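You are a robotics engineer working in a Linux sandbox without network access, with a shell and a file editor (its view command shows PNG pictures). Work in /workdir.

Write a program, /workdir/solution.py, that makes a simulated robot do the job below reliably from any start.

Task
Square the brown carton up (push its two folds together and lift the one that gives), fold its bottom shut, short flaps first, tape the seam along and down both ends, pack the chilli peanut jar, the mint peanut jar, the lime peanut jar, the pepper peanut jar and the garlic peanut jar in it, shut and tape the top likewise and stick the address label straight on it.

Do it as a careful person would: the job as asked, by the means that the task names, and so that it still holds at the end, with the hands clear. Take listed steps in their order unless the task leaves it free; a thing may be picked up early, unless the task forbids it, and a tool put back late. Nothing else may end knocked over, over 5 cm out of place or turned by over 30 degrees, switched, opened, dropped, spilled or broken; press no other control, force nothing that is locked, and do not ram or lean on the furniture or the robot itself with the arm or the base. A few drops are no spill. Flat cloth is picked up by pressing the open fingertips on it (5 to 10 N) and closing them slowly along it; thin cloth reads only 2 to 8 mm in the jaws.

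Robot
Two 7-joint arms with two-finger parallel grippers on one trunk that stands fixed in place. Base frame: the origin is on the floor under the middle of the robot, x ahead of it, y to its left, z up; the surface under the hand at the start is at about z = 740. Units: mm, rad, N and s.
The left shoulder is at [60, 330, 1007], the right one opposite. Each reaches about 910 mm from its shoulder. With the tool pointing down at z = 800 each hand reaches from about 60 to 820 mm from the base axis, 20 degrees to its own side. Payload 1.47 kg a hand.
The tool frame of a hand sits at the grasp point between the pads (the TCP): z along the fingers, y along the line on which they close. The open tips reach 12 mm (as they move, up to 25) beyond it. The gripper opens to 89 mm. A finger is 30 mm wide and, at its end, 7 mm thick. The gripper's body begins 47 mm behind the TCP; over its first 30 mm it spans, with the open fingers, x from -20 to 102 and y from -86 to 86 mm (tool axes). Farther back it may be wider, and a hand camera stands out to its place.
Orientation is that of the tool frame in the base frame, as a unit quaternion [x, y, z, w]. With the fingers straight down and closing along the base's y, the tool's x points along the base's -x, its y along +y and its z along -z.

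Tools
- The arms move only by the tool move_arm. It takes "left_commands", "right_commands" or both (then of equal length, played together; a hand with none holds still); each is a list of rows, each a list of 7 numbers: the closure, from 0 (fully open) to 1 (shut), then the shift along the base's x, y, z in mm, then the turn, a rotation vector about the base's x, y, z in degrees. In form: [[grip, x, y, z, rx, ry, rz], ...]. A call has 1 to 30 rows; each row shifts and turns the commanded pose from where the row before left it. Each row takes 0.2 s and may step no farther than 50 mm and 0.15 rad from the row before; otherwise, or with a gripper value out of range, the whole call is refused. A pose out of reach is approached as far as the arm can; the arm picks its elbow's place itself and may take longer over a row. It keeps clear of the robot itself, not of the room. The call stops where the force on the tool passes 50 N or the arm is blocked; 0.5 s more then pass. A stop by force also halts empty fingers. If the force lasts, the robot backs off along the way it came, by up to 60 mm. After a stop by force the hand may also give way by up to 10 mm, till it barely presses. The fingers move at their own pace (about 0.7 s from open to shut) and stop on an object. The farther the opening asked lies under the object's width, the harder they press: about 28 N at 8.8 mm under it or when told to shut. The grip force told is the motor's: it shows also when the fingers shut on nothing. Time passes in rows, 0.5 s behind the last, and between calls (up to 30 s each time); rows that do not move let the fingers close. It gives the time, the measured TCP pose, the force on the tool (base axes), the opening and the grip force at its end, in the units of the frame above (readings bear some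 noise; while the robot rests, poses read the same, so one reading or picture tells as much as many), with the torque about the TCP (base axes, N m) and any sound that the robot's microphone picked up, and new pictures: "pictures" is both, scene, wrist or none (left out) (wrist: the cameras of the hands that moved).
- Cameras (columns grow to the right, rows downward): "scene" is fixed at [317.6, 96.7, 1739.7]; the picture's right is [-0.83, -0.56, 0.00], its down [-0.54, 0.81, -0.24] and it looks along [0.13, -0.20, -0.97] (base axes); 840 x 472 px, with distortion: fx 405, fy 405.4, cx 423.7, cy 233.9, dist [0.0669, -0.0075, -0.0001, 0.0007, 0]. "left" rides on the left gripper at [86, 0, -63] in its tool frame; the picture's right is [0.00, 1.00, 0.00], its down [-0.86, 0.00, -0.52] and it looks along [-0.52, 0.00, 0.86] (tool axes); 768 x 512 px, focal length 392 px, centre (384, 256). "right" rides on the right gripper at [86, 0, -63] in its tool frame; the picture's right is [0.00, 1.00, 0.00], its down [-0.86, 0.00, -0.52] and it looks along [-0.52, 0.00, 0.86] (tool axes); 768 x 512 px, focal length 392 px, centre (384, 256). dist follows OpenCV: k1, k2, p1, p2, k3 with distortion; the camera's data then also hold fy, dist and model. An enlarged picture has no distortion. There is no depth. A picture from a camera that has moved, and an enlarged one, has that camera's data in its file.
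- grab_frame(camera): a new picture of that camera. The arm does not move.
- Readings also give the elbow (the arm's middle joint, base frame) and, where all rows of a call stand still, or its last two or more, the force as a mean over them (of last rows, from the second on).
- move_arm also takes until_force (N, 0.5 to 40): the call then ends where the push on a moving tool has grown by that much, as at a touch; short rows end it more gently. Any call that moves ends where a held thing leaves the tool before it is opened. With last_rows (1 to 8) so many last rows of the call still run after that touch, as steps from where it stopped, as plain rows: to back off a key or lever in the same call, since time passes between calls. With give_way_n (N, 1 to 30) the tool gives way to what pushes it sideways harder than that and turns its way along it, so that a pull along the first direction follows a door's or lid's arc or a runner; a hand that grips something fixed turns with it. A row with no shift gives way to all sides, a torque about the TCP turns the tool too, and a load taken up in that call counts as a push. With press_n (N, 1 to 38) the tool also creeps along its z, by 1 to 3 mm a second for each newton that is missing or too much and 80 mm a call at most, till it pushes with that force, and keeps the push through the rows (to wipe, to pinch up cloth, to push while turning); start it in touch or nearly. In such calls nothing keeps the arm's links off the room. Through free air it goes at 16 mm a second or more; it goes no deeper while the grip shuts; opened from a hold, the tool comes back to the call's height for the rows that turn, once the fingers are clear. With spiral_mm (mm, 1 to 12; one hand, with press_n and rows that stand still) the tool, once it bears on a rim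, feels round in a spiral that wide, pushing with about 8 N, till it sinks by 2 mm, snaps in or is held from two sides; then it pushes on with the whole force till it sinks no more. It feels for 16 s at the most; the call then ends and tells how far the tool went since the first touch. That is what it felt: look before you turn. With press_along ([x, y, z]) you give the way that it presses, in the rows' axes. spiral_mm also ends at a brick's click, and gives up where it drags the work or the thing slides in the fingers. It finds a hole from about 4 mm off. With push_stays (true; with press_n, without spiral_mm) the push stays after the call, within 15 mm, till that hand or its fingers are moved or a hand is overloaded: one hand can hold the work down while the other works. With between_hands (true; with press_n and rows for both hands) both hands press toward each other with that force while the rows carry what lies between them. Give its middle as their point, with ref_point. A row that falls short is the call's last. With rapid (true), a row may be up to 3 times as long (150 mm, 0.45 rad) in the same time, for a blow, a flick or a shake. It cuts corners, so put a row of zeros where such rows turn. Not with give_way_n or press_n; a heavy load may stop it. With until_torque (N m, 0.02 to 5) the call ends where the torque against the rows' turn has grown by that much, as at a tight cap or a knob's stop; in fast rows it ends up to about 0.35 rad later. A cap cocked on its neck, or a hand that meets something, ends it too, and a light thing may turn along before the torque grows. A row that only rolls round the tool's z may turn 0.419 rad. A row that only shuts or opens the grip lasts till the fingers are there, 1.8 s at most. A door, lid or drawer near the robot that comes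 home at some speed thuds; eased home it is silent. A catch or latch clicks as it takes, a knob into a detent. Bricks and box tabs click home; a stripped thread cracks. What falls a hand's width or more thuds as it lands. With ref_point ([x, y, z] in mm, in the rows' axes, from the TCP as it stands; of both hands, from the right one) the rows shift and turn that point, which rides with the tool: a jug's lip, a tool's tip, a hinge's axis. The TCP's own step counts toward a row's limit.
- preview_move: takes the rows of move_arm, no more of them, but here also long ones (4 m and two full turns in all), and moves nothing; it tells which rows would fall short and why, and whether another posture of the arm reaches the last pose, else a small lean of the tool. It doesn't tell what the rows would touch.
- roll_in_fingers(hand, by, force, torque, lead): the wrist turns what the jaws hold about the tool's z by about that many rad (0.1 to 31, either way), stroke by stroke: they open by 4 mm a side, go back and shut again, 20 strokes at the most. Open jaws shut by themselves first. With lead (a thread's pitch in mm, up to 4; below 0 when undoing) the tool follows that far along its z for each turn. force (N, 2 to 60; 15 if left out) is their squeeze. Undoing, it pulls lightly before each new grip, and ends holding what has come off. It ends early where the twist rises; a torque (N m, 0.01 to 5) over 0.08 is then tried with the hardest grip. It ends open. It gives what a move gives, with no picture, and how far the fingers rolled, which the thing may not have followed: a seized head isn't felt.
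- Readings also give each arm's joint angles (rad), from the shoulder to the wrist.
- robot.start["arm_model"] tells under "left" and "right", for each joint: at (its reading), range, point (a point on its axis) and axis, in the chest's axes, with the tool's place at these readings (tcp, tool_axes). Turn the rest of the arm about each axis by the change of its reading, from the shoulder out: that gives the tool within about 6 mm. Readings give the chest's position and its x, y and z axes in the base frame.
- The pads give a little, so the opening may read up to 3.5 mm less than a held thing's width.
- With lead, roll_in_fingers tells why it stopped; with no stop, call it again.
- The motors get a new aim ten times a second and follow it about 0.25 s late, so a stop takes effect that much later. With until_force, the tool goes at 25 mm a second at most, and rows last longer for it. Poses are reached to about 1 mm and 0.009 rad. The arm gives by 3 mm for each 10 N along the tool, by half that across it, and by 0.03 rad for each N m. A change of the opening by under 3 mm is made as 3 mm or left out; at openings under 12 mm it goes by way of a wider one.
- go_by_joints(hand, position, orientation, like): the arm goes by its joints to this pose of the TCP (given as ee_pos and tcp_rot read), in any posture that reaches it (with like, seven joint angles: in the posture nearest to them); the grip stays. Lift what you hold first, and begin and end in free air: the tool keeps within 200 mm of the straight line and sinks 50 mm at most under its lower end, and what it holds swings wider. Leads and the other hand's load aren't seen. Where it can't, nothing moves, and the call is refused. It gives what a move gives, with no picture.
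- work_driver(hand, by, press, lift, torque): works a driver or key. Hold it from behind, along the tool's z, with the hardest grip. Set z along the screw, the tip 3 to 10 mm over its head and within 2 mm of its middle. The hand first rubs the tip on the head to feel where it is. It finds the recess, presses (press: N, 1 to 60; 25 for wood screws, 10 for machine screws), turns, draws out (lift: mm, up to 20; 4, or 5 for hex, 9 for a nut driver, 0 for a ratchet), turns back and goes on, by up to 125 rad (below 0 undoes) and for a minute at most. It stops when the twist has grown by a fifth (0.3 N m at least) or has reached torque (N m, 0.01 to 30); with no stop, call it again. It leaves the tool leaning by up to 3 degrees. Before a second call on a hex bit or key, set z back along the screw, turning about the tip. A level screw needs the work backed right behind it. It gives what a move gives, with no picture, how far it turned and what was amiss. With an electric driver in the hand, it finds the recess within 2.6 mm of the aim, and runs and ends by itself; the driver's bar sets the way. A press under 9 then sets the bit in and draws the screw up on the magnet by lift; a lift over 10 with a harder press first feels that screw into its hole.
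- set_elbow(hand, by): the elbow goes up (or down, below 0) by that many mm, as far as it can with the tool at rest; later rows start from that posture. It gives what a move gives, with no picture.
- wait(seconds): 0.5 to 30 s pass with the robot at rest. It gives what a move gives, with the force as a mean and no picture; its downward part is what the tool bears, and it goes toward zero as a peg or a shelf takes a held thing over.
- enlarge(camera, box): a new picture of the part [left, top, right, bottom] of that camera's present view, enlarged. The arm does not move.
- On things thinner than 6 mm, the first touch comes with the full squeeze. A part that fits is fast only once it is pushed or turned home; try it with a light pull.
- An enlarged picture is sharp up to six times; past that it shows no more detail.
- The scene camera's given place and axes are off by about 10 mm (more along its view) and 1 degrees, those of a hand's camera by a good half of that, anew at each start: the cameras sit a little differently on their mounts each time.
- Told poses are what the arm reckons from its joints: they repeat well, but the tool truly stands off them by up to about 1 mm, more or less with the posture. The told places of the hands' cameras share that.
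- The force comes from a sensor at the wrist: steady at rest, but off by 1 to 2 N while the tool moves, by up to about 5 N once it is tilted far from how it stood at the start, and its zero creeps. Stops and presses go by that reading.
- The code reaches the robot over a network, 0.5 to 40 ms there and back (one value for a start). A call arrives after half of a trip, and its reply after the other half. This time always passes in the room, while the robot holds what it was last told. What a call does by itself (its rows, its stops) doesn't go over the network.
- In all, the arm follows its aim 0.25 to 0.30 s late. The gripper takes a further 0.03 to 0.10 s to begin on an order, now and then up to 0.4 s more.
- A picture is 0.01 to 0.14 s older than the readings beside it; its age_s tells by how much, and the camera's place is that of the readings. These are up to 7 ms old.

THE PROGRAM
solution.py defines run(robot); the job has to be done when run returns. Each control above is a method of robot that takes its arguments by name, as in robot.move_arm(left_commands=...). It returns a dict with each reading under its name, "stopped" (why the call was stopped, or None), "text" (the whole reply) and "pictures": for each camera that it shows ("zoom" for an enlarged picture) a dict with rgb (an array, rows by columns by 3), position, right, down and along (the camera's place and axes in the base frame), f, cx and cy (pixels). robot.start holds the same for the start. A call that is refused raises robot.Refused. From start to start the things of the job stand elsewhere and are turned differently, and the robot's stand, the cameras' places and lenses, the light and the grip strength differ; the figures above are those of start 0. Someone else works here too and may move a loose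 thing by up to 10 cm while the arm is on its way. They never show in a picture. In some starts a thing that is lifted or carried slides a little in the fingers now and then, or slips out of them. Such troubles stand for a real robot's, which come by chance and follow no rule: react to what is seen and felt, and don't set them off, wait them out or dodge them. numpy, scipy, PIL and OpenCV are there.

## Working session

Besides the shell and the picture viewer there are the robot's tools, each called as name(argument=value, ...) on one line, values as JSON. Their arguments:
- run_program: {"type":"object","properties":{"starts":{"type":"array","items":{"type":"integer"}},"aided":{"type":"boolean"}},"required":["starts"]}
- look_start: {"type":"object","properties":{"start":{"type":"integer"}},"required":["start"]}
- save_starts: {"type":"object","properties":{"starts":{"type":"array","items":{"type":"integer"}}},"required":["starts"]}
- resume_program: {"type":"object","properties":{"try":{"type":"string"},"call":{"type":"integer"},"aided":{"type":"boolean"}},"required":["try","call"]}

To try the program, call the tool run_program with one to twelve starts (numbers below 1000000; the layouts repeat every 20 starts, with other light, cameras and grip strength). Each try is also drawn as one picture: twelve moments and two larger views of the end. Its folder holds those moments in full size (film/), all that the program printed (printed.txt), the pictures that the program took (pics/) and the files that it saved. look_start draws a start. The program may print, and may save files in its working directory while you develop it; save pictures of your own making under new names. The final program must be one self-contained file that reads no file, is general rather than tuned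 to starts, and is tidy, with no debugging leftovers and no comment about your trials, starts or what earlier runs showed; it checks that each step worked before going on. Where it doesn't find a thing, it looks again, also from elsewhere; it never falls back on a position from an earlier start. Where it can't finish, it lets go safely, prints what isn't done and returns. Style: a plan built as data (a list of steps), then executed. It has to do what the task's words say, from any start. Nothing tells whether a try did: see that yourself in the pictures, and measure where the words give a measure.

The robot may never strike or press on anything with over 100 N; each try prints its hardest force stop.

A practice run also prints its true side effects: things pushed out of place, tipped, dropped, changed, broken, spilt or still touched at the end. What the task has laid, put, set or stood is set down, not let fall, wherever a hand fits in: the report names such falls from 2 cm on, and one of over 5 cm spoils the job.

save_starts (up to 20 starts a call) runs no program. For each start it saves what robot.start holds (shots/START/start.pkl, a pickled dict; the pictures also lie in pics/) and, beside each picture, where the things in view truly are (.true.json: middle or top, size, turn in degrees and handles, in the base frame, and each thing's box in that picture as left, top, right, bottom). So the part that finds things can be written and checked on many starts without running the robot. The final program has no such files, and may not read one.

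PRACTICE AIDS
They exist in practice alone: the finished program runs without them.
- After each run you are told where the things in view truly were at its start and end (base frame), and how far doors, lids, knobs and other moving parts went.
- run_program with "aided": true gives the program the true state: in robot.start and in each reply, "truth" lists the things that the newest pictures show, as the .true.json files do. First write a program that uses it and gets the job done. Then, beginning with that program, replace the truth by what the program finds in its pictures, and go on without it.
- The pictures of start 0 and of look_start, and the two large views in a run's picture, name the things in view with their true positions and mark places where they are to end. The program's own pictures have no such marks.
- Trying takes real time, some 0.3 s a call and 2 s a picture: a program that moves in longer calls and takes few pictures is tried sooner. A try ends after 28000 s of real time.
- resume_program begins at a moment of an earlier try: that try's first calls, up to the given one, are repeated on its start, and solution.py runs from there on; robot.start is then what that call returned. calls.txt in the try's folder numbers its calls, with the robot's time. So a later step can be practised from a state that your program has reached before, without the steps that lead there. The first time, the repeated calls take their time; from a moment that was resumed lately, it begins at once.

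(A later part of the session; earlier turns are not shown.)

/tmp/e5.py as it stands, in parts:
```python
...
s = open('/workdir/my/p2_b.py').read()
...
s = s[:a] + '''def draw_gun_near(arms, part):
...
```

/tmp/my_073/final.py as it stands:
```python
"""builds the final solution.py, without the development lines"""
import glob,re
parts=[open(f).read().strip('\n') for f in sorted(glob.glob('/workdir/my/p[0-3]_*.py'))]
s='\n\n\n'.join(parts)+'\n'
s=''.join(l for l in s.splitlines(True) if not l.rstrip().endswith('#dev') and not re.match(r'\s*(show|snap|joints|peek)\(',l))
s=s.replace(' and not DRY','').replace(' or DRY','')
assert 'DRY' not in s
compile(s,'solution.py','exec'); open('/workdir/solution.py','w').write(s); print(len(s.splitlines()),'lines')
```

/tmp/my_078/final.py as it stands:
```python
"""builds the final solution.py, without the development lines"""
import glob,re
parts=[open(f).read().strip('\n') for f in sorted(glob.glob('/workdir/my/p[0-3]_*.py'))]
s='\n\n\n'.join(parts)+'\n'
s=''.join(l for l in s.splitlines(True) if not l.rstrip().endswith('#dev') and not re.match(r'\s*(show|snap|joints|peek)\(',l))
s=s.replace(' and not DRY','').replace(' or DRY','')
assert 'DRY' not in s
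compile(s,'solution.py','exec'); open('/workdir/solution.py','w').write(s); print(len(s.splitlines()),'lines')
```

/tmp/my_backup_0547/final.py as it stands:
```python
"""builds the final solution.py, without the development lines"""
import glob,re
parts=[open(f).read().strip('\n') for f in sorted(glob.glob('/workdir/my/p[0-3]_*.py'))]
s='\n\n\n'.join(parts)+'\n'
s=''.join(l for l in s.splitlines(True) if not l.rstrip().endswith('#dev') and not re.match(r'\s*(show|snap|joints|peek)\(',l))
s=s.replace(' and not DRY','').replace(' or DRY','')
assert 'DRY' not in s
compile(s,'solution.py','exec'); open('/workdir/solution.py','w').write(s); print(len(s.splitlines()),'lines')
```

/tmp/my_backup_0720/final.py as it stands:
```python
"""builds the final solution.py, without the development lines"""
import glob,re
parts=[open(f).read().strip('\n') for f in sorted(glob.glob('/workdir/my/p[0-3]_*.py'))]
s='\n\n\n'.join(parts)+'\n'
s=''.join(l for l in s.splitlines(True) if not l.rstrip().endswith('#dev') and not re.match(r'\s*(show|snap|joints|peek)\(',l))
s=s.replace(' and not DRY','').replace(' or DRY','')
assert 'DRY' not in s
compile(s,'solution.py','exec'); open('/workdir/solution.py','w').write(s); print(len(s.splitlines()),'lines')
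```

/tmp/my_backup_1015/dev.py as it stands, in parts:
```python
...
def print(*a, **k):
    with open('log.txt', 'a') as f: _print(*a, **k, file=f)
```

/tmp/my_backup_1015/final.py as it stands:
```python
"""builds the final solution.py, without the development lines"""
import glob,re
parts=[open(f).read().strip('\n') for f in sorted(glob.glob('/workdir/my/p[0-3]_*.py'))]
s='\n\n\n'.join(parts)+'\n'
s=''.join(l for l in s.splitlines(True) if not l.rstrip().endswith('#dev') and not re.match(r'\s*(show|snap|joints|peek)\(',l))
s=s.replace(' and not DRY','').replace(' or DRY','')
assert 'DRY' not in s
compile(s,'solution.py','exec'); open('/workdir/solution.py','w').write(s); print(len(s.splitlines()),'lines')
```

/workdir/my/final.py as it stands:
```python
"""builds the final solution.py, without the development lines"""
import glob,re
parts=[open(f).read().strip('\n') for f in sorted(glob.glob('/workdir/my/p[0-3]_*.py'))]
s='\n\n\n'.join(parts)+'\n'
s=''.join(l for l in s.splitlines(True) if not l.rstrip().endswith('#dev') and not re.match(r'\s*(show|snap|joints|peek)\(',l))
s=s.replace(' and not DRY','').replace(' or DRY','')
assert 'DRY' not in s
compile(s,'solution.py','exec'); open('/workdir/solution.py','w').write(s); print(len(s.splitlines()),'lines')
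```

View /workdir/my/a.png

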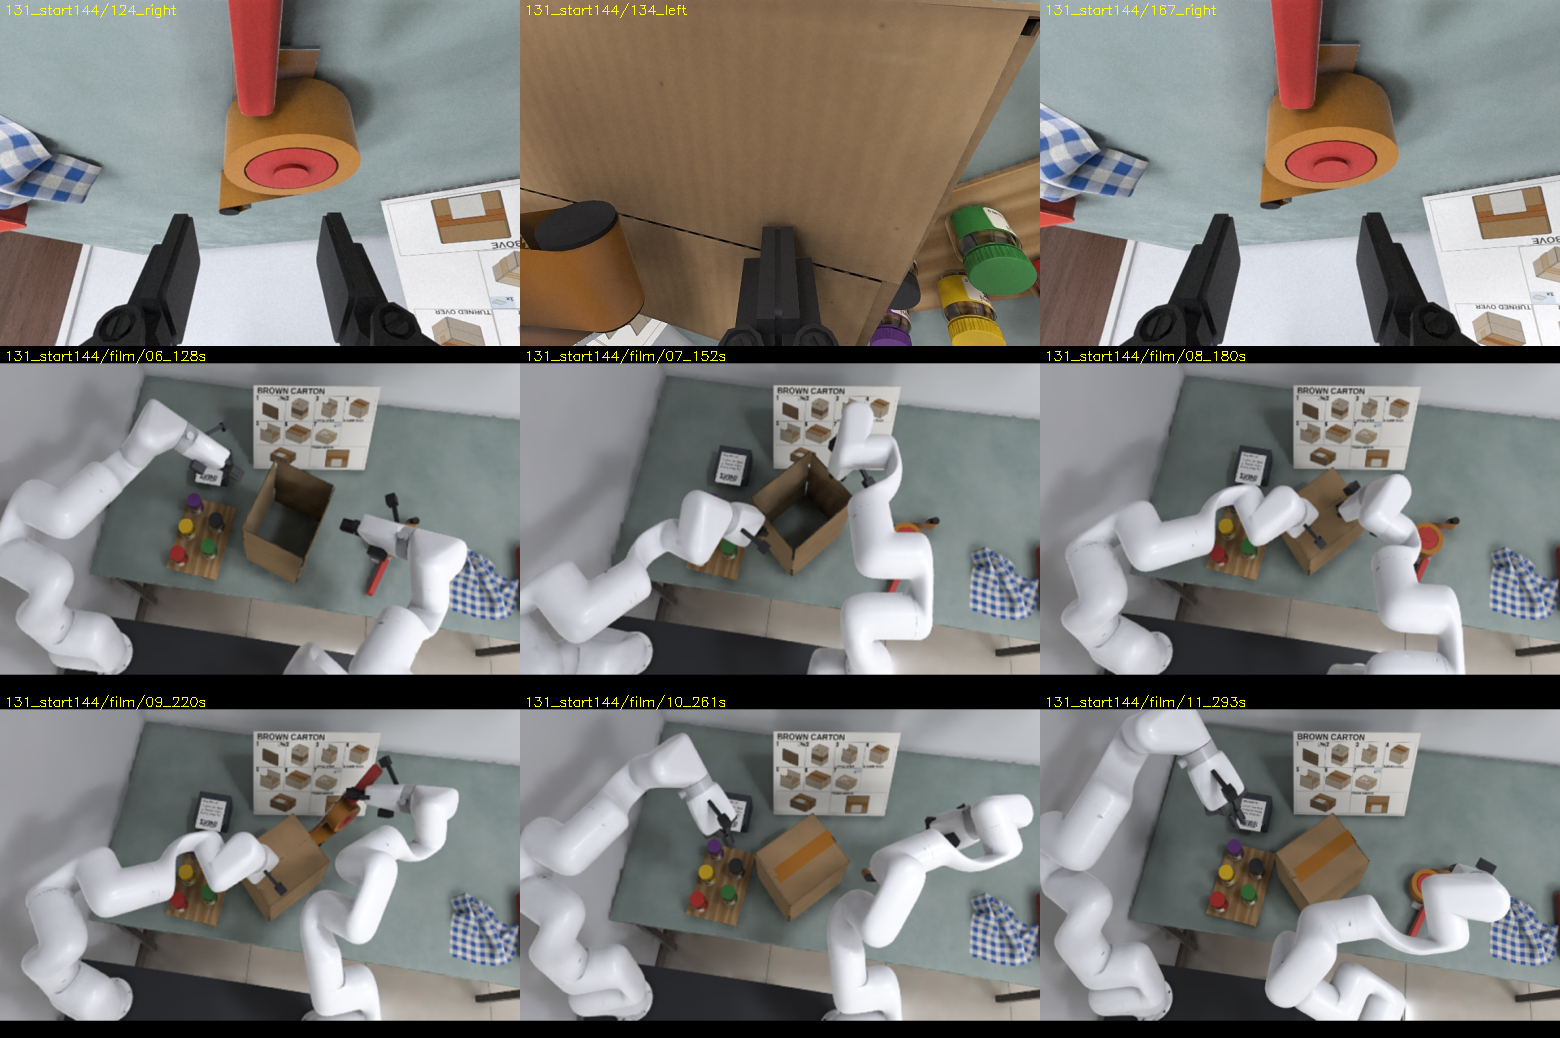

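```bash
cd /workdir; cat > solution.py <<'EOF'
def run(robot):
    print(robot.start['text'])
    raise SystemExit('probe only')
EOF
```

```text
(no output)
```

resume_program(try="131_start144", call=127)

```text
start 144: the program crashed; ended at 252 s after 0 calls; force stops 0; side effects: carton front bottom is still touched; tape gun is still touched; picture: runs/132_start144/film.png
truly, at the start (base frame, mm): brown carton middle [490.0, -135.0, 742.0], turned -79.0 degrees; chilli peanut jar middle [372.0, 177.0, 788.0], turned -105.0 degrees; brown carton inside top [446.0, -143.0, 838.0], turned -79.0 degrees; mint peanut jar middle [409.0, 81.0, 788.0], turned -96.0 degrees; lime peanut jar middle [464.0, 168.0, 788.0], turned -87.0 degrees; pepper peanut jar middle [501.0, 72.0, 788.0], turned -105.0 degrees; garlic peanut jar middle [556.0, 159.0, 788.0], turned -96.0 degrees; address label middle [681.0, 124.0, 815.0], turned -91.0 degrees; brown carton left bottom flap middle [393.0, -133.0, 749.0], turned to 0.0 degrees (shut 90.0, open 0.0); brown carton front bottom flap middle [393.0, -154.0, 742.0], turned to 0.0 degrees (shut 90.0, open 0.0); brown carton left wall middle [486.0, -115.0, 749.0], turned to 2.0 degrees (shut 90.0, open 0.0); brown carton back bottom flap middle [428.0, -340.0, 752.0], turned to 0.0 degrees (shut 90.0, open 0.0); brown carton back wall middle [525.0, -322.0, 752.0], turned to 178.0 degrees (shut 90.0, open 0.0); brown carton left top flap middle [579.0, -98.0, 749.0], turned to 0.0 degrees (shut 90.0, open 0.0); brown carton front top flap middle [587.0, -117.0, 742.0], turned to 0.0 degrees (shut 90.0, open 0.0); jar board middle [459.0, 122.0, 745.0], turned -96.0 degrees
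truly, at the end (base frame, mm): brown carton middle [582.0, -85.0, 886.0], turned 135.0 degrees; chilli peanut jar middle [372.0, 177.0, 788.0], turned -105.0 degrees; mint peanut jar middle [409.0, 81.0, 788.0], turned -96.0 degrees; lime peanut jar middle [464.0, 168.0, 788.0], turned -87.0 degrees; pepper peanut jar middle [501.0, 72.0, 788.0], turned -105.0 degrees; garlic peanut jar middle [556.0, 159.0, 788.0], turned -96.0 degrees; address label middle [681.0, 124.0, 815.0], turned -91.0 degrees; brown carton front bottom flap middle [548.0, -119.0, 937.0], turned to 90.2 degrees (shut 90.0, open 0.0); red tape gun middle [454.0, -97.0, 1101.0], turned -46.0 degrees; brown carton right bottom flap middle [462.0, -102.0, 933.0], turned to 90.0 degrees (shut 90.0, open 0.0); brown carton back bottom flap middle [474.0, -182.0, 937.0], turned to 90.2 degrees (shut 90.0, open 0.0); brown carton right wall middle [429.0, -67.0, 886.0], turned to 88.0 degrees (shut 90.0, open 0.0); brown carton left bottom flap middle [560.0, -198.0, 933.0], turned to 90.0 degrees (shut 90.0, open 0.0); brown carton front top flap middle [582.0, -85.0, 788.0], turned to 0.1 degrees (shut 90.0, open 0.0); brown carton back wall middle [440.0, -216.0, 886.0], turned to 92.0 degrees (shut 90.0, open 0.0); brown carton left wall middle [593.0, -234.0, 886.0], turned to 88.0 degrees (shut 90.0, open 0.0)
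truly, parts that move: brown carton left bottom flap turns from 90 (shut) to 0 (open) degrees: 0 at the start, 0 to 90 on the way, 90 at the end; brown carton front bottom flap turns from 90 (shut) to 0 (open) degrees: 0 at the start, -4.4 to 90.3 on the way, 90.2 at the end; brown carton left wall turns from 90 (shut) to 0 (open) degrees: 2 at the start, 2 to 128.4 on the way, 88 at the end; brown carton back bottom flap turns from 90 (shut) to 0 (open) degrees: 0 at the start, -3.9 to 90.3 on the way, 90.2 at the end; brown carton back wall turns from 90 (shut) to 0 (open) degrees: 178 at the start, 51.6 to 178 on the way, 92 at the end; brown carton left top flap turns from 90 (shut) to 0 (open) degrees: 0 at the start, 0 to 0.1 on the way, 0.1 at the end; brown carton front top flap turns from 90 (shut) to 0 (open) degrees: 0 at the start, -0.8 to 2.6 on the way, 0.1 at the end; brown carton back top flap turns from 90 (shut) to 0 (open) degrees: 0 at the start, -0.6 to 3.3 on the way, 2.1 at the end
time: 252.1
left_ee_pos: [531.3, -69.7, 966.3]
left_tcp_rot: [-0.353, 0.863, -0.14, -0.332]
left_contact_force: [-6.8, 5.1, 17.8]
left_wrist_torque: [-0.05, 0.1, 0.1]
left_grip_width: 0.0
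left_finger_force: 21.0
left_joint angles: [0.056, 0.791, 0.663, 1.192, 0.272, 1.438, -1.829]
left_elbow: [295.1, 285.0, 1183.9]
right_ee_pos: [432.2, -73.1, 1146.3]
right_tcp_rot: [0.799, 0.394, 0.453, -0.04]
right_contact_force: [0.4, -0.9, 3.3]
right_wrist_torque: [-0.14, -0.14, 0.03]
right_grip_width: 22.0
right_finger_force: 27.2
right_joint angles: [-1.051, -1.607, 0.728, 2.445, 1.677, 1.541, -1.234]
right_elbow: [-56.0, -57.0, 1035.0]
right hand out of reach, approached as far as the arm can: row 3 (row 3: the arm would meet the robot's body; short by 4.0 mm and 0.017 rad)
right joints allow a turn about the tool's z of: [0.524, -1.047]
chest position: [-0.7, 0.2, 1006.9]
chest axes: [[1.0, 0.0, 0.0005], [0.0, 1.0, -0.0002], [-0.0005, 0.0002, 1.0]]
probe only
```

```bash
cd /workdir; python3 my/final.py
```

```text
1811 lines
```

```bash
cd /workdir; python3 - <<'EOF'
import json,glob,re,numpy as np
for f in sorted(glob.glob('runs/0[789]*/log.txt')+glob.glob('runs/1*/log.txt')):
    try: S={s['n']:s for s in map(json.loads,open(f.replace('log.txt','states.jsonl')))}
    except: continue
    L=open(f).read()
    m=re.search(r'\[(\d+)\] at -107 felt (\S+) longer (\S+)',L)
    if not m: continue
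    n=int(m.group(1)); s=S[n]
    if s['right_ee_pos'][2]<1100: continue
    E=[S[k]['right_elbow'] for k in range(n,n+18) if k in S and 'right_elbow' in S[k]]
    print(f.split('/')[1],np.round(s['right_ee_pos']),np.round(s['right_joint angles'],2),np.round(s['right_elbow']),'next',np.round(E[1]),'maxy',np.round(max(E,key=lambda e:e[1])))
EOF
```

```text
071_start32 [ 392.  -43. 1140.] [ 0.36 -0.77  0.38  2.63  0.13  0.28 -0.36] [-105. -371. 1251.] next [-221. -271. 1085.] maxy [ 206. -150. 1193.]
071_start33 [ 388.  -45. 1141.] [ 0.32 -0.8   0.41  2.62  0.19  0.34 -0.41] [-113. -366. 1246.] next [-224. -277. 1078.] maxy [ 195. -167. 1217.]
071_start35 [ 393.  -42. 1141.] [ 0.24 -0.79  0.48  2.6   0.3   0.34 -0.47] [-117. -348. 1246.] next [-223. -262. 1070.] maxy [-223. -253. 1057.]
071_start37 [ 396.  -38. 1140.] [ 0.23 -0.78  0.5   2.6   0.32  0.3  -0.48] [-115. -345. 1247.] next [-223. -258. 1065.] maxy [-222. -249. 1056.]
071_start38 [ 391.  -43. 1142.] [ 0.24 -0.8   0.48  2.6   0.3   0.35 -0.46] [-119. -349. 1244.] next [-224. -266. 1069.] maxy [-224. -257. 1058.]
072_start40 [ 398.  -35. 1142.] [ 0.48 -0.69  0.25  2.57 -0.29  0.34  0.01] [ -77. -387. 1265.] next [-183. -259. 1163.] maxy [-189. -244. 1145.]
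072_start41 [ 398.  -40. 1141.] [ 0.36 -0.74  0.36  2.6   0.01  0.3  -0.25] [ -97. -369. 1257.] next [-211. -260. 1108.] maxy [ 227. -151. 1176.]
072_start42 [ 398.  -44. 1142.] [ 0.22 -0.79  0.51  2.61  0.46  0.3  -0.62] [-118. -343. 1246.] next [-227. -262. 1050.] maxy [-226. -256. 1042.]
072_start44 [ 388.  -47. 1140.] [-0.35 -1.22  0.81  2.53  1.26  0.8  -1.16] [-172. -203. 1143.] next [-223. -267.  941.] maxy [-172. -203. 1143.]
072_start46 [ 390.  -43. 1141.] [ 0.18 -0.84  0.56  2.62  0.53  0.32 -0.65] [-130. -336. 1236.] next [-230. -268. 1035.] maxy [-229. -263. 1031.]
072_start47 [ 394.  -40. 1141.] [ 0.45 -0.73  0.27  2.62 -0.12  0.28 -0.17] [ -89. -386. 1259.] next [-209. -270. 1118.] maxy [ 212. -256. 1252.]
072_start48 [ 391.  -43. 1140.] [ 0.22 -0.81  0.51  2.6   0.34  0.36 -0.49] [-121. -344. 1243.] next [-225. -263. 1062.] maxy [-225. -255. 1052.]
073_start11 [ 391.  -44. 1140.] [ 0.27 -0.8   0.47  2.62  0.32  0.31 -0.51] [-118. -354. 1245.] next [-227. -273. 1062.] maxy [-226. -263. 1057.]
073_start14 [ 390.  -42. 1148.] [ 0.25 -0.8   0.47  2.58  0.31  0.37 -0.5 ] [-119. -352. 1244.] next [-226. -272. 1066.] maxy [-226. -266. 1060.]
073_start16 [ 400.  -35. 1141.] [ 0.2  -0.77  0.53  2.59  0.31  0.29 -0.44] [-113. -338. 1249.] next [-219. -244. 1064.] maxy [-218. -237. 1055.]
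073_start30 [ 395.  -39. 1141.] [ 0.32 -0.76  0.41  2.6   0.09  0.3  -0.28] [-105. -362. 1253.] next [-215. -258. 1094.] maxy [ 228. -168. 1192.]
073_start33 [ 381.  -50. 1139.] [ 0.38 -0.83  0.37  2.68  0.3   0.27 -0.54] [-117. -380. 1241.] next [-231. -299. 1064.] maxy [ 142. -230. 1275.]
073_start42 [ 395.  -40. 1141.] [ 0.17 -0.81  0.56  2.58  0.41  0.35 -0.54] [-123. -333. 1242.] next [-225. -255. 1049.] maxy [-225. -251. 1043.]
073_start43 [ 395.  -40. 1141.] [ 0.4  -0.74  0.32  2.62 -0.02  0.28 -0.25] [ -94. -378. 1257.] next [-214. -267. 1106.] maxy [-216. -255. 1088.]
073_start45 [ 395.  -38. 1141.] [ 0.2  -0.8   0.54  2.59  0.37  0.32 -0.51] [-120. -339. 1244.] next [-224. -254. 1057.] maxy [-223. -248. 1048.]
073_start46 [ 392.  -46. 1140.] [ 0.14 -0.85  0.58  2.61  0.6   0.34 -0.71] [-134. -328. 1233.] next [-230. -265. 1028.] maxy [-229. -260. 1023.]
073_start50 [ 395.  -37. 1141.] [ 0.33 -0.75  0.4   2.62  0.1   0.27 -0.3 ] [-102. -365. 1254.] next [-217. -258. 1090.] maxy [ 221. -175. 1204.]
073_start9 [ 390.  -40. 1142.] [ 0.14 -0.84  0.58  2.58  0.49  0.39 -0.6 ] [-131. -328. 1236.] next [-228. -261. 1040.] maxy [-227. -257. 1032.]
079_start16 [ 396.  -37. 1141.] [ 0.24 -0.77  0.49  2.59  0.27  0.31 -0.44] [-112. -347. 1250.] next [-221. -257. 1071.] maxy [-222. -248. 1058.]
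079_start22 [ 393.  -40. 1140.] [ 0.17 -0.82  0.56  2.6   0.43  0.34 -0.55] [-125. -334. 1240.] next [-225. -255. 1047.] maxy [-225. -252. 1040.]
079_start24 [ 396.  -39. 1141.] [-0.32 -1.13  0.84  2.51  1.2   0.69 -1.09] [-166. -215. 1163.] next [-221. -245.  959.] maxy [-166. -215. 1163.]
079_start25 [ 396.  -36. 1145.] [ 0.18 -0.79  0.55  2.58  0.34  0.34 -0.46] [-120. -335. 1244.] next [-220. -248. 1065.] maxy [-220. -240. 1050.]
079_start26 [ 390.  -44. 1140.] [ 0.1  -0.87  0.62  2.59  0.52  0.39 -0.6 ] [-138. -320. 1229.] next [-227. -257. 1033.] maxy [-226. -251. 1025.]
079_start28 [ 388.  -39. 1148.] [ 0.3  -0.8   0.45  2.62  0.24  0.31 -0.43] [-116. -360. 1245.] next [-224. -270. 1073.] maxy [ 235. -163. 1180.]
079_start29 [ 392.  -43. 1140.] [ 0.13 -0.85  0.59  2.6   0.57  0.35 -0.68] [-133. -327. 1233.] next [-229. -263. 1031.] maxy [-229. -259. 1024.]
079_start34 [ 396.  -39. 1142.] [ 0.22 -0.79  0.52  2.6   0.31  0.31 -0.46] [-117. -342. 1246.] next [-222. -253. 1062.] maxy [-222. -248. 1055.]
079_start41 [ 398.  -34. 1146.] [ 0.31 -0.74  0.42  2.57  0.03  0.33 -0.23] [-100. -358. 1256.] next [-210. -251. 1103.] maxy [ 136. -226. 1275.]
084_start19 [ 390.  -43. 1146.] [-0.08 -0.95  0.71  2.51  0.75  0.56 -0.81] [-151. -280. 1211.] next [-228. -257.  993.] maxy [-228. -255. 1003.]
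084_start21 [ 400.  -32. 1143.] [ 0.   -0.83  0.69  2.5   0.45  0.46 -0.49] [-128. -297. 1235.] next [-204. -231. 1104.] maxy [-206. -224. 1087.]
084_start23 [ 393.  -38. 1142.] [ 0.97 -0.7  -0.19  2.55 -0.83  0.46  0.34] [ -16. -459. 1264.] next [  21. -315. 1302.] maxy [  42. -295. 1302.]
084_start25 [ 394.  -42. 1141.] [-0.03 -0.92  0.71  2.56  0.87  0.44 -0.9 ] [-149. -289. 1215.] next [-228. -256.  991.] maxy [-214. -253. 1094.]
084_start31 [ 397.  -39. 1141.] [-0.07 -0.93  0.74  2.54  0.88  0.45 -0.88] [-148. -279. 1213.] next [-226. -248.  990.] maxy [-225. -246.  999.]
084_start33 [ 374.  -56. 1146.] [ 0.24 -0.91  0.48  2.64  0.62  0.42 -0.83] [-142. -354. 1224.] next [-237. -317. 1020.] maxy [-237. -313. 1025.]
084_start40 [ 398.  -37. 1140.] [ 1.19 -0.71 -0.34  2.51 -1.04  0.59  0.5 ] [  19. -479. 1261.] next [  48. -307. 1304.] maxy [  57. -288. 1302.]
084_start44 [ 397.  -37. 1141.] [-0.56 -1.37  0.86  2.46  1.35  0.98 -1.12] [-157. -149. 1100.] next [-219. -238.  961.] maxy [-157. -149. 1100.]
084_start47 [ 397.  -34. 1146.] [ 1.04 -0.68 -0.21  2.5  -0.92  0.55  0.46] [  -3. -459. 1268.] next [  46. -298. 1303.] maxy [  62. -278. 1300.]
084_start49 [ 392.  -43. 1141.] [-0.19 -1.04  0.78  2.53  1.02  0.6  -0.98] [-162. -250. 1188.] next [-224. -255.  956.] maxy [-212. -243. 1091.]
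085_start21 [ 396.  -34. 1143.] [ 0.06 -0.8   0.63  2.48  0.37  0.51 -0.46] [-123. -310. 1241.] next [-218. -235. 1057.] maxy [-218. -231. 1048.]
086_start21 [ 390.  -35. 1153.] [ 0.08 -0.86  0.63  2.55  0.56  0.4  -0.64] [-136. -315. 1231.] next [-227. -255. 1029.] maxy [-227. -252. 1019.]
093_start15 [ 396.  -37. 1141.] [-0.12 -0.93  0.76  2.48  0.7   0.56 -0.71] [-146. -269. 1213.] next [-221. -231.  998.] maxy [-221. -231.  998.]
093_start208 [ 393.  -42. 1140.] [-0.08 -0.95  0.74  2.54  0.86  0.5  -0.87] [-152. -278. 1209.] next [-226. -252.  985.] maxy [-217. -250. 1080.]
093_start236 [ 386.  -52. 1140.] [-0.05 -0.99  0.69  2.59  0.97  0.51 -1.03] [-161. -286. 1201.] next [-232. -283.  976.] maxy [-223. -274. 1082.]
093_start237 [ 397.  -38. 1141.] [-0.1  -0.95  0.76  2.53  0.87  0.48 -0.86] [-150. -271. 1209.] next [-223. -242.  985.] maxy [-213. -237. 1080.]
093_start255 [ 395.  -42. 1140.] [-0.09 -0.96  0.75  2.54  0.87  0.48 -0.86] [-153. -274. 1207.] next [-224. -244.  984.] maxy [-215. -240. 1075.]
093_start256 [ 394.  -41. 1142.] [-0.08 -0.95  0.74  2.54  0.86  0.5  -0.88] [-152. -277. 1210.] next [-227. -253.  989.] maxy [-216. -249. 1083.]
093_start6 [ 395.  -38. 1141.] [-0.15 -0.99  0.78  2.52  0.98  0.55 -0.97] [-156. -261. 1200.] next [-225. -252.  971.] maxy [-219. -243. 1065.]
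114_start237 [ 392.  -42. 1141.] [-0.08 -0.95  0.73  2.54  0.88  0.51 -0.91] [-152. -279. 1209.] next [-228. -257.  982.] maxy [-216. -253. 1086.]
114_start243 [ 382.  -58. 1140.] [ 1.   -0.81 -0.25  2.63 -0.83  0.44  0.25] [ -25. -487. 1245.] next [ -36. -359. 1287.] maxy [ -13. -333. 1295.]
121_start124 [ 387.  -46. 1142.] [-2.06  0.75  2.9   2.55 -0.96  0.56  0.47] [  -5. -478. 1257.] next [  79. -310. 1303.] maxy [  69. -291. 1302.]
121_start127 [ 388.  -45. 1142.] [ 1.04 -0.74 -0.23  2.56 -0.91  0.52  0.39] [ -11. -475. 1257.] next [  23. -320. 1302.] maxy [  40. -301. 1303.]
```

```bash
cd /workdir; cat my/fake.py; cat my/kin.py | head -90
```

```text
"""dry run: python3 my/fake.py TRY CALL  (kinematics only)"""
import sys,json,pickle,os; sys.path.insert(0,'/workdir/my')
from kin import *
H=('left','right')
def state(tr,call):
    if call==0:
        s=pickle.load(open(f'/workdir/shots/{tr}/start.pkl','rb')); return s
    d=f'/workdir/runs/{tr}'; S=[json.loads(l) for l in open(d+'/states.jsonl')]
    n=len([l for l in open(d+'/calls.txt') if l.strip() and l.split()[0].isdigit()])
    return S[call-(n-len(S))-1]
class Refused(Exception): pass
class Fake:
    Refused=Refused
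    def __init__(s,st,verbose=True):
        s.start=dict(st,text=''); s.q={h:np.array(st[h+'_joint angles']) for h in H}
        s.p={h:(np.array(st[h+'_ee_pos']),Rot.from_quat(st[h+'_tcp_rot']).as_matrix()) for h in H}; s.w={h:st[h+'_grip_width'] for h in H}; s.n=0; s.t=0; s.extra={}; s.trace=[]; s.rec=[]; s.warn=0
    def reply(s,text=''):
        r={'stopped':None,'text':text,'truth':[],'pictures':{'left':0,'right':0},'time':s.t}
        for h in H:
            r[h+'_ee_pos']=list(s.p[h][0]); r[h+'_tcp_rot']=list(Rot.from_matrix(s.p[h][1]).as_quat()); r[h+'_contact_force']=[0,0,0]; r[h+'_wrist_torque']=[0,0,0]; r[h+'_grip_width']=s.w[h]; r[h+'_finger_force']=0; r[h+'_joint angles']=list(s.q[h])
        return r
    def move_arm(s,left_commands=None,right_commands=None,**kw):
        s.n+=1; C={h:c for h,c in zip(H,(left_commands,right_commands)) if c}; W={}
        def note(k,v,info=''):
            if k not in W or v<W[k][0]: W[k]=(round(float(v),2),info)
        for i in range(len(list(C.values())[0])):
            s.t+=0.2
            for h,c in C.items():
                row=c[i]; p,R=s.p[h]; p=p+np.array(row[1:4]); R=Rot.from_rotvec(np.radians(row[4:7])).as_matrix()@R; s.p[h]=(p,R); s.w[h]=89*(1-row[0])
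                q,e=ik(h,p,R,s.q[h])
                if e>1: note(h+' UNREACHABLE',-e,f'row {i} {np.round(p)} q{np.round(q,2)}')
                if np.abs(q-s.q[h]).max()>0.6: note(h+' jump',-np.abs(q-s.q[h]).max(),f'row {i}')
                s.q[h]=q
                if q[3]<0.75: note(h+' stretched',q[3],f'row {i} {np.round(p)}')
                m=np.minimum(q-LO,HI-q)
                if m.min()<0.1: note(h+' limit',m.min(),f'j{m.argmin()+1} row {i}')
                for k,(d,l) in clear(h,q,s.w[h],extra=s.extra).items():
                    if d<(12 if l<8 else 1) and not (k=='table' and l==8): note(f'{h} {k}',d,f'link {l} row {i}')
                d=self_clear(h,q,s.w[h])
                if d<15: note(h+' self',d,f'row {i}')
            s.rec.append((s.n,{h:s.p[h]+(s.w[h],) for h in H}))
            d=pair_clear(s.q['left'],s.q['right'],s.w['left'],s.w['right'])
            if d[0]<(25 if min(d[1:])>=7 else 55): note('pair',d[0],f'links {d[1:]} row {i}')
        s.t+=0.5; s.trace.append({h:s.q[h].copy() for h in H})
        W={k:v for k,v in W.items() if not (k=='right gun')}; s.warn+=bool(W)
        if W and s.warn<=120: sys.stdout.write(f'call {s.n}: '+'; '.join(f'{k} {v[0]} {v[1]}' for k,v in W.items())+'\n')
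        return s.reply()
    def go_by_joints(s,hand,position,orientation,like=None):
        s.n+=1; h=hand; p=np.array(position); R=Rot.from_quat(orientation).as_matrix()
        q,e=ik(h,p,R,like if like is not None else s.q[h],it=150); W=[]
        if e>1: W.append(f'UNREACHABLE {e:.0f}')
        if like is not None and np.abs(q-like).max()>0.7: W.append(f'far from like {np.round(q,2).tolist()}')
        q0=s.q[h]; p0=s.p[h][0]; worst={}
        for t in np.linspace(0,1,15):
            s.q[h]=q0+(q-q0)*t; a=fk(h,s.q[h])[0]
            v={k:d for k,(d,l) in clear(h,s.q[h],s.w[h],extra=s.extra).items()}; v['self']=self_clear(h,s.q[h],s.w[h])-10; v['pair']=pair_clear(s.q['left'],s.q['right'],s.w['left'],s.w['right'])[0]-35
            v['line']=200-np.linalg.norm(a-(p0+(p-p0)*np.clip((a-p0)@(p-p0)/max(1,(p-p0)@(p-p0)),0,1))); v['sink']=a[2]-min(p0[2],p[2])+35
            for k,d in v.items(): worst[k]=min(worst.get(k,1e9),d)
        W+=[f'{k} {d:.0f}' for k,d in worst.items() if d<20]
        s.p[h]=(p,R); s.t+=3; s.rec.append((s.n,{h:s.p[h]+(s.w[h],) for h in H})); s.trace.append({h:s.q[h].copy() for h in H})
        if W: sys.stdout.write(f'call {s.n} swing {h}: '+'; '.join(W)+'\n')
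        return s.reply()
    def __getattr__(s,name):
        def f(**kw): s.n+=1; s.trace.append({h:s.q[h].copy() for h in H}); return s.reply()
        return f
if __name__=='__main__':
    os.makedirs('/tmp/dry',exist_ok=True); src=open('/workdir/solution.py').read(); os.chdir('/tmp/dry'); open('log.txt','w'); g={'DRY':True,'TRY':sys.argv[1]}; exec(src,g)
    f=Fake(next(s for s in (state(sys.argv[1],int(sys.argv[2])-k) for k in range(5)) if 'left_joint angles' in s)); g['FAKE']=f; g['run'](f); pickle.dump(f.rec,open('/tmp/dry/rows.pkl','wb')); print(*[l for l in open('log.txt') if l.startswith(('FAIL',))],sep='',end=''); print('dry ok',f.n,'calls',round(f.t),'s',{h:np.round(f.q[h],2) for h in H})
    if len(sys.argv)>3:
        ims=[view([caps(h,f.trace[int(k)-1][h],f.w[h]) for h in H],list(WORLD.values())[:5]+g.get('BOXES',[]),0.33) for k in sys.argv[3:]]
        cv2.imwrite('/workdir/my/a.png',np.vstack(ims))
import numpy as np, cv2
from scipy.spatial.transform import Rotation as Rot
PT=np.array([[0,0,0],[0,0,0],[0,0,293],[52.5,0,293],[-25,0,635.5],[-25,0,635.5],[-101,0,732.5]],float)
TCP=np.array([-101,0,882.3]); R0=np.diag([-1.,-1,1])
LO=np.array([-3.054,-2.024,-3.054,-0.052,-3.054,-1.658,-3.054]); HI=np.array([3.054,2.059,3.054,3.159,3.054,3.106,3.054])
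def base(h): return np.array([60,330 if h=='left' else -330,1007.])
def axes(h):
    s=-1 if h=='left' else 1
    return np.array([[0,0,s],[0,1,0],[0,0,s],[0,1,0],[0,0,s],[0,1,0],[0,0,s]],float)
def rotm(a,t):
    K=np.array([[0,-a[2],a[1]],[a[2],0,-a[0]],[-a[1],a[0],0]]); return np.eye(3)+np.sin(t)*K+(1-np.cos(t))*K@K
def fk(h,q):
    R=np.eye(3);t=base(h);A=axes(h);F=[];P=[];W=[]
    for i in range(7):
        P.append(R@PT[i]+t);W.append(R@A[i])
        Ri=rotm(A[i],q[i]); t=t+R@(PT[i]-Ri@PT[i]);R=R@Ri;F.append((R,t))
    p=R@TCP+t;P=np.array(P);W=np.array(W)
    J=np.vstack([np.cross(W,p-P).T,W.T])
    return p,R@R0,J,F
def ik(h,p,R,q,it=60,pref=None,k=0.0):
    q=np.array(q,float)
    for _ in range(it):
        a,B,J,_F=fk(h,q); e=np.r_[(p-a)/300,Rot.from_matrix(R@B.T).as_rotvec()]; J=J.copy(); J[:3]/=300
        n=np.linalg.norm(e)
        if n<2e-4 and k==0: break
        if n>0.3: e*=0.3/n
        w=np.ones(7)
        for rep in range(3):
            Jw=J*w; Ji=Jw.T@np.linalg.inv(Jw@Jw.T+1e-4*np.eye(6)); dq=w*(Ji@e)
            if k: dq+=w*((np.eye(7)-Ji@Jw)@(k*((pref if pref is not None else (LO+HI)/2)-q)))
            bad=((q+dq<LO)|(q+dq>HI))&(w>0)
            if not bad.any(): break
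            w[bad]=0
        q=np.clip(q+dq,LO,HI)
    a,B,_J,_F=fk(h,q)
    return q,np.linalg.norm(p-a)+300*np.linalg.norm(Rot.from_matrix(R@B.T).as_rotvec())
# link, from, to, radius (zero pose coordinates)
CAPS=[(0,(0,0,-267),(0,0,0),50),(1,(0,0,0),(0,-90,0),50),(1,(0,-90,0),(0,-75,70),48),(1,(0,-75,70),(0,0,130),46),(1,(0,0,130),(0,0,200),46),
      (2,(0,0,200),(52.5,0,293),47),(3,(52.5,0,293),(52.5,80,293),46),(3,(52.5,80,293),(-25,40,370),45),(3,(-25,40,370),(-25,0,400),43),(3,(-25,0,400),(-25,0,480),42),
      (4,(-25,0,480),(-25,70,550),32),(4,(-25,70,550),(-25,82,635.5),34),(5,(-25,70,635.5),(-25,-10,635.5),39),(5,(-25,-5,635.5),(-101,0,630),39),(5,(-101,0,630),(-101,0,725),38)]
HAND=[((0,-17,-130),(0,17,-130),33),((0,-25,-70),(0,25,-70),27),((0,-22,-100),(0,22,-100),30),((95,0,-78),(95,0,-78),22),((90,0,-80),(35,0,-125),8),((-42,0,-95),(-42,0,-110),17)]
def caps(h,q,width=0):
    mirror=h=='right'
    p,R,J,F=fk(h,q);out=[]
    m=np.array([1,-1 if mirror else 1,1])
    for l,a,b,r in CAPS:
        Q,t=F[l]; out.append((Q@(m*a)+t,Q@(m*b)+t,r,l))
    for a,b,r in HAND: out.append((R@np.array(a,float)+p,R@np.array(b,float)+p,r,7))
    e=12+12.5*np.sqrt(max(0,1-(width/89)**2))
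    for s in (1,-1):
        for x in (-9,9): out.append((R@np.array([x,s*(width/2+5),e-6])+p,R@np.array([x,s*(width/2+7),e-50])+p,6,8))
        out.append((R@np.array([0,s*(width/2+9),e-50])+p,R@np.array([0,s*(44+width*0.38),-40-width*0.35])+p,9,8))
    return out

def seg_pts(cs,step=15):
    P=[];Rr=[];L=[]
    for a,b,r,l in cs:
        n=int(np.linalg.norm(b-a)/step)+2
        for t in np.linspace(0,1,n): P.append(a+(b-a)*t);Rr.append(r);L.append(l)
    return np.array(P),np.array(Rr),np.array(L)
def box_dist(P,c,half,R=np.eye(3)):
    q=np.abs((P-np.array(c,float))@R)-np.array(half,float)
_l=Rot.from_euler('y',20,degrees=True).as_matrix()
WORLD={'table':((650,-400,640),(355,950,100),np.eye(3)),'board':((460,120,745),(135,95,5),np.eye(3)),'feeder':((705,95,777),(65,85,38),np.eye(3)),
       'leaflet':((797,-220,872),(4,210,141),_l),'trunk':((40,0,640),(140,470,100),np.eye(3)),'wall':((500,590,1000),(1000,100,1000),np.eye(3)),'gun':((500,-530,770),(160,75,32),np.eye(3)),'mast':((-90,0,1200),(30,35,500),np.eye(3))}
def clear(h,q,width=0,extra={},minlink=1,maxlink=8):
    P,r,L=seg_pts(caps(h,q,width)); k=(L>=minlink)&(L<=maxlink); P,r,L=P[k],r[k],L[k]; out={}
    for n,(c,hf,R) in {**WORLD,**extra}.items():
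        d=box_dist(P,c,hf,R)-r; i=d.argmin(); out[n]=(round(d[i]),int(L[i]))
    return out
def self_clear(h,q,width=0):
    P,r,L=seg_pts(caps(h,q,width)); D=np.linalg.norm(P[:,None]-P[None],axis=2)-r[:,None]-r[None]
    m=((L[:,None]<=1)&(L[None]>=4))|((L[:,None]<=3)&(L[None]>=7))|((L[:,None]==4)&(L[None]>=7))
    return D[m].min()
def pair_clear(ql,qr,wl=0,wr=0):
    P,r,L=seg_pts(caps('left',ql,wl)); Q,s,M=seg_pts(caps('right',qr,wr))
    D=np.linalg.norm(P[:,None]-Q[None],axis=2)-r[:,None]-s[None]; i=np.unravel_index(D.argmin(),D.shape)
    return round(D.min()),int(L[i[0]]),int(M[i[1]])
def view(items,boxes,s=0.45):
    """three orthographic views; items: list of capsule lists"""
    ims=[]
    for eu,ev,ou,ov,W,H in (((0,-1,0),(-1,0,0),600,950,1400,1100),((0,-1,0),(0,0,-1),600,1600,1400,900),((1,0,0),(0,0,-1),150,1600,1150,900)):
        eu=np.array(eu);ev=np.array(ev);im=np.full((int(1100*s),int(W*s),3),255,np.uint8); dep=np.cross(eu,ev)
        f=lambda P:(int((P@eu+ou)*s),int((P@ev+ov)*s))
        for c,hf,R in boxes:
            C=[np.array(c)+R@(np.array(hf)*[i,j,k]) for i in(1,-1) for j in(1,-1) for k in(1,-1)]
            for i in range(8):
                for j in (1,2,4):
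                    if i^j>i: cv2.line(im,f(C[i]),f(C[i^j]),(0,90,160),1)
```

```bash
cd /workdir; python3 - <<'EOF'
import json,glob,re,numpy as np
np.set_printoptions(precision=2,suppress=True,linewidth=220)
for r in '072_start44 084_start44 084_start49 084_start21 084_start23 084_start40 084_start47 093_start6 093_start15 114_start243 121_start124 121_start127'.split():
    f=f'runs/{r}/log.txt'
    S={s['n']:s for s in map(json.loads,open(f.replace('log.txt','states.jsonl')))}
    L=open(f).read(); print(r)
    for side in (0,-1):
      o='   '
      for pat in (r'\[(\d+)\] gun r',r'== \d+ take the tape gun (\d+)',r'\[(\d+)\] at -25 felt',r'\[(\d+)\] at 45 felt',r'\[(\d+)\] at -45 felt',r'\[(\d+)\] at -107 felt'):
        m=re.findall(pat,L)
        if m: s=S[int(m[side])]; q=np.array(s['right_joint angles']); o+=f"{q[[0,2]]}"
      print(o)
      if side==0:
        s=S[int(re.findall(r'== \d+ take the tape gun (\d+)',L)[0])]; print('       ',np.array(s['right_joint angles']),s['right_elbow'])
EOF
```

```text
072_start44
   [-1.84  1.61][-0.68  0.55][-0.7   0.54][-0.69  0.61][-0.52  0.64][-0.35  0.81]
        [-0.68  0.53  0.55  1.26  0.84  1.29 -0.99] [223.0, -426.0, 1237.0]
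   [-1.87  1.62][-0.72  0.54][-0.69  0.54][-0.66  0.69][-0.45  0.76][-0.24  1.04]
084_start44
   [-1.69  1.47][-2.78  1.93][-2.74  1.95][-1.4   0.96][-1.07  0.79][-0.56  0.86]
        [-2.78 -0.76  1.93  1.25  1.76  1.86 -1.12] [278.2, -301.1, 1207.9]
   [-1.73  1.49][-2.67  1.88][-2.76  2.  ][-1.46  1.15][-1.    0.98][-0.47  1.09]
084_start49
   [-0.34 -0.3 ][-0.48  0.24][-0.48  0.21][-0.36  0.36][-0.27  0.51][-0.19  0.78]
        [-0.48  0.5   0.24  1.24  0.98  1.37 -1.03] [231.1, -404.1, 1239.0]
   [-0.36 -0.29][-0.52  0.28][-0.49  0.27][-0.32  0.4 ][-0.19  0.59][-0.11  0.98]
084_start21
   [ 0.24 -0.72][-0.18 -0.2 ][-0.22 -0.18][0.1 0. ][0.1  0.28][0.01 0.69]
        [-0.18  0.47 -0.2   1.27  1.18  1.46 -1.08] [234.0, -372.8, 1245.1]
   [ 0.2  -0.67][-0.23 -0.12][-0.22 -0.12][0.07 0.04][0.19 0.29][0.1  0.84]
084_start23
   [ 1.1  -1.49][ 2.06 -1.53][ 2.   -1.62][ 1.45 -1.07][ 1.19 -0.68][ 0.97 -0.19]
        [ 2.06 -1.11 -1.53  1.3  -0.22  1.09 -0.46] [228.0, -536.0, 1139.9]
   [ 0.89 -1.29][ 0.01 -0.45][-0.03 -0.4 ][ 0.36 -0.23][0.44 0.06][0.16 0.74]
084_start40
   [ 0.77 -1.21][ 2.05 -1.41][ 1.96 -1.5 ][ 1.52 -1.08][ 1.34 -0.77][ 1.19 -0.34]
        [ 2.05 -1.22 -1.41  1.32 -0.4   1.12 -0.36] [231.1, -548.0, 1117.0]
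   [ 0.75 -1.19][ 1.91 -1.46][ 1.98 -1.59][ 1.58 -1.3 ][ 1.35 -0.99][ 1.14 -0.43]
084_start47
   [ 1.13 -1.5 ][ 2.02 -1.48][ 1.93 -1.57][ 1.44 -1.05][ 1.22 -0.68][ 1.04 -0.21]
        [ 2.02 -1.15 -1.48  1.35 -0.29  1.07 -0.41] [222.0, -546.0, 1133.0]
   [ 1.18 -1.54][ 1.93 -1.54][ 2.   -1.66][ 1.54 -1.3 ][ 1.24 -0.9 ][ 0.78 -0.16]
093_start6
   [-0.33 -0.34][-0.47  0.2 ][-0.46  0.2 ][-0.29  0.31][-0.21  0.48][-0.15  0.78]
        [-0.47  0.45  0.2   1.31  1.02  1.34 -1.04] [219.0, -398.1, 1249.0]
   [-0.33 -0.33][-0.49  0.24][-0.47  0.22][-0.28  0.37][-0.15  0.57][-0.08  0.98]
093_start15
   [-0.1 -0.4][-0.41  0.09][-0.41  0.11][-0.2   0.24][-0.13  0.44][-0.12  0.76]
        [-0.41  0.38  0.09  1.4   1.08  1.34 -1.07] [206.0, -387.9, 1260.0]
   [-0.1 -0.4][-0.41  0.09][-0.41  0.11][-0.2   0.24][-0.13  0.44][-0.12  0.76]
114_start243
   [ 1.04 -1.45][ 2.06 -1.5 ][ 2.05 -1.6 ][ 1.49 -1.1 ][ 1.24 -0.74][ 1.   -0.25]
        [ 2.06 -1.13 -1.5   1.27 -0.25  1.14 -0.48] [230.0, -538.8, 1134.1]
   [ 1.04 -1.45][ 1.94 -1.53][ 1.97 -1.64][ 1.53 -1.3 ][ 1.23 -0.89][ 0.81 -0.17]
121_start124
   [-1.69  1.48][-1.26  1.58][-1.25  1.48][-1.86  2.17][-2.12  2.59][-2.06  2.9 ]
        [-1.26  0.99  1.58  1.49 -0.06  0.98 -0.53] [185.0, -547.0, 1168.9]
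   [-1.69  1.48][-1.26  1.58][-1.25  1.48][-1.86  2.17][-2.12  2.59][-2.06  2.9 ]
121_start127
   [ 1.15 -1.52][ 1.97 -1.46][ 1.97 -1.58][ 1.46 -1.07][ 1.23 -0.7 ][ 1.04 -0.23]
        [ 1.97 -1.14 -1.46  1.4  -0.3   1.05 -0.41] [210.9, -552.9, 1134.0]
   [ 1.15 -1.52][ 1.97 -1.46][ 1.97 -1.58][ 1.46 -1.07][ 1.23 -0.7 ][ 1.04 -0.23]
```

```bash
cd /workdir; python3 - <<'EOF'
import json,glob,re,numpy as np
np.set_printoptions(precision=2,suppress=True,linewidth=220)
for r in '084_start44 121_start124 084_start47 093_start15'.split():
    f=f'runs/{r}/log.txt'
    S={s['n']:s for s in map(json.loads,open(f.replace('log.txt','states.jsonl')))}
    L=open(f).read(); print(r)
    a=int(re.findall(r'== 4 .*? (\d+) t',L)[0]); b=int(re.findall(r'== 7 .*? (\d+) t',L)[0])
    last=None
    for n in range(a+1,b+1):
        s=S[n]
        if 'right_elbow' not in s: continue
        q=np.array(s['right_joint angles'])
        if last is None or np.abs(q-last).max()>0.1: print('  ',n,s['call'][:4],q,np.round(s['right_elbow']),np.round(s['right_ee_pos'])); last=q
        if r[:3]!='084' and n>a+14 or r=='084_start47' and n>a+14: break
EOF
```

```text
084_start44
   93 go_b [-0.42 -0.49 -0.02  2.74  0.07  0.31  3.02] [ -24. -293. 1290.] [ 442. -508.  970.]
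   94 move [-0.34 -0.21 -0.02  2.83  0.4  -0.05  2.77] [  49. -327. 1304.] [ 442. -509.  879.]
   97 move [-2.1  -0.55  1.87  2.59  2.14  0.39  1.42] [ 187. -212. 1249.] [ 440. -509.  785.]
   100 move [-1.69 -0.2   1.47  2.62  1.8   0.08  1.58] [ 118. -283. 1295.] [ 440. -509.  841.]
   101 move [-2.98 -1.15  1.75  1.23  1.18  2.06 -0.16] [ 336. -336. 1119.] [ 562. -537.  896.]
   102 move [-2.78 -0.76  1.93  1.25  1.76  1.86 -1.12] [ 278. -301. 1208.] [ 718. -329. 1143.]
   105 move [-1.56 -0.73  1.05  2.02  1.55  1.61 -1.31] [ 103. -155. 1244.] [ 573. -211. 1147.]
   108 move [-2.84 -0.89  2.01  1.34  1.71  1.87 -1.22] [ 304. -304. 1175.] [ 712. -351. 1014.]
   110 move [-2.75 -0.83  1.97  1.45  1.68  1.84 -1.25] [ 291. -286. 1190.] [ 699. -341. 1019.]
   113 move [-1.62 -0.7   1.1   1.94  1.49  1.46 -1.48] [ 116. -163. 1247.] [ 608. -248. 1155.]
   117 move [-1.4  -0.83  0.96  2.11  1.52  1.45 -1.45] [  69. -129. 1226.] [ 565. -206. 1145.]
   122 move [-1.27 -0.94  0.88  2.2   1.53  1.47 -1.39] [  34. -111. 1207.] [ 534. -174. 1145.]
   123 move [-1.07 -1.22  0.79  2.34  1.56  1.42 -1.34] [ -34.  -83. 1144.] [ 480. -120. 1147.]
   124 move [-0.85 -1.32  0.79  2.4   1.5   1.27 -1.25] [ -93.  -99. 1117.] [ 442.  -81. 1147.]
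   125 move [-0.56 -1.37  0.86  2.46  1.35  0.98 -1.12] [-157. -149. 1100.] [ 397.  -37. 1141.]
   126 move [-0.14 -1.74  1.52  2.52  0.79  0.52 -0.5 ] [-219. -238.  961.] [ 285.   76. 1019.]
   130 move [-0.13 -1.74  1.65  2.56  0.87  0.45 -0.46] [-219. -242.  953.] [296.  67. 976.]
   132 move [-0.17 -1.45  1.42  2.62  0.99  0.38 -0.64] [-217. -229. 1051.] [ 324.   39. 1026.]
   133 move [-0.17 -1.31  1.31  2.63  1.03  0.36 -0.72] [-207. -232. 1095.] [ 339.   23. 1043.]
   137 move [-0.21 -0.47  0.29  2.23  1.08  0.79 -1.25] [ -23. -297. 1291.] [ 533. -174. 1184.]
   141 move [-0.35  0.74 -0.26  1.26  0.4   1.66  0.24] [ 276. -425. 1188.] [ 555. -544.  874.]
   142 move [-0.    0.   -0.24  2.53  2.1  -0.09  1.17] [ 111. -342. 1300.] [ 437. -508.  839.]
   143 move [ 0.1   0.23 -0.46  2.47  2.71  0.13  0.52] [ 173. -342. 1282.] [ 438. -509.  772.]
   145 move [ 1.07 -0.35 -1.21  2.54  1.84 -0.44  1.32] [  63. -427. 1289.] [ 438. -509.  880.]
   147 move [ 1.11 -0.66 -1.03  2.22  2.11 -0.95  0.92] [  31. -491. 1255.] [ 438. -509. 1010.]
121_start124
   95 go_b [-0.42 -0.49 -0.02  2.74  0.06  0.32  3.04] [ -25. -293. 1290.] [ 441. -508.  970.]
   96 move [-0.34 -0.22 -0.01  2.83  0.43 -0.04  2.74] [  48. -326. 1304.] [ 442. -508.  880.]
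   99 move [-2.12 -0.52  1.88  2.59  2.16  0.38  1.38] [ 186. -219. 1253.] [ 439. -508.  784.]
   102 move [-1.69 -0.11  1.48  2.59  1.86  0.    1.49] [ 115. -308. 1299.] [ 439. -508.  840.]
   103 move [-1.09  0.85  0.89  1.32 -0.24  1.57  0.59] [ 208. -525. 1176.] [ 563. -538.  897.]
   104 move [-1.26  0.99  1.58  1.49 -0.06  0.98 -0.53] [ 185. -547. 1169.] [ 698. -352. 1141.]
   105 move [-1.73  0.8   2.04  2.15 -0.13  0.65 -0.4 ] [  75. -529. 1228.] [ 565. -220. 1146.]
   108 move [-1.18  1.1   1.4   1.48 -0.07  1.03 -0.59] [ 209. -555. 1132.] [ 703. -359. 1018.]
084_start47
   95 go_b [-0.3  -0.4  -0.21  2.65  0.2   0.33  2.71] [  -6. -321. 1297.] [ 455. -535.  971.]
   96 move [ 0.17 -0.17 -0.58  2.71  0.66  0.    2.3 ] [  59. -359. 1303.] [ 456. -534.  879.]
   99 move [ 1.55 -0.53 -1.94  2.68  0.76 -0.45  2.  ] [ 105. -495. 1251.] [ 452. -536.  785.]
   102 move [ 1.13 -0.24 -1.5   2.69  0.89 -0.17  2.04] [  80. -411. 1293.] [ 452. -536.  840.]
   103 move [ 1.89 -0.87 -1.99  1.38 -0.32  1.54  0.58] [ 180. -540. 1180.] [ 573. -525.  942.]
   104 move [ 2.02 -1.15 -1.48  1.35 -0.29  1.07 -0.41] [ 222. -546. 1133.] [ 716. -331. 1142.]
   107 move [ 1.53 -0.92 -1.14  2.13 -0.4   0.67 -0.19] [  99. -550. 1203.] [ 571. -212. 1146.]
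   110 move [ 1.97 -1.24 -1.63  1.47 -0.28  1.03 -0.47] [ 216. -566. 1099.] [ 709. -352. 1015.]
093_start15
   96 go_b [-0.33 -0.33 -0.25  2.54  0.51  0.48  2.15] [  12. -327. 1301.] [ 456. -551.  970.]
   97 move [-0.13 -0.11 -0.38  2.58  0.99  0.28  1.7 ] [  73. -352. 1304.] [ 456. -552.  880.]
   100 move [-0.12  0.22 -0.39  2.47  1.76  0.34  0.98] [ 168. -363. 1283.] [ 455. -553.  785.]
   103 move [-0.1   0.02 -0.4   2.54  1.37  0.28  1.35] [ 113. -356. 1299.] [ 454. -553.  839.]
   104 move [-0.39  0.47 -0.18  1.38  0.51  1.57 -0.03] [ 222. -407. 1245.] [ 584. -512.  988.]
   105 move [-0.41  0.38  0.09  1.4   1.08  1.34 -1.07] [ 206. -388. 1260.] [ 702. -346. 1142.]
   106 move [-0.25 -0.23  0.2   2.06  1.01  1.01 -1.14] [  46. -316. 1304.] [ 570. -212. 1146.]
   109 move [-0.26 -0.2   0.21  1.98  0.88  1.07 -1.04] [  56. -318. 1304.] [ 570. -214. 1151.]
```

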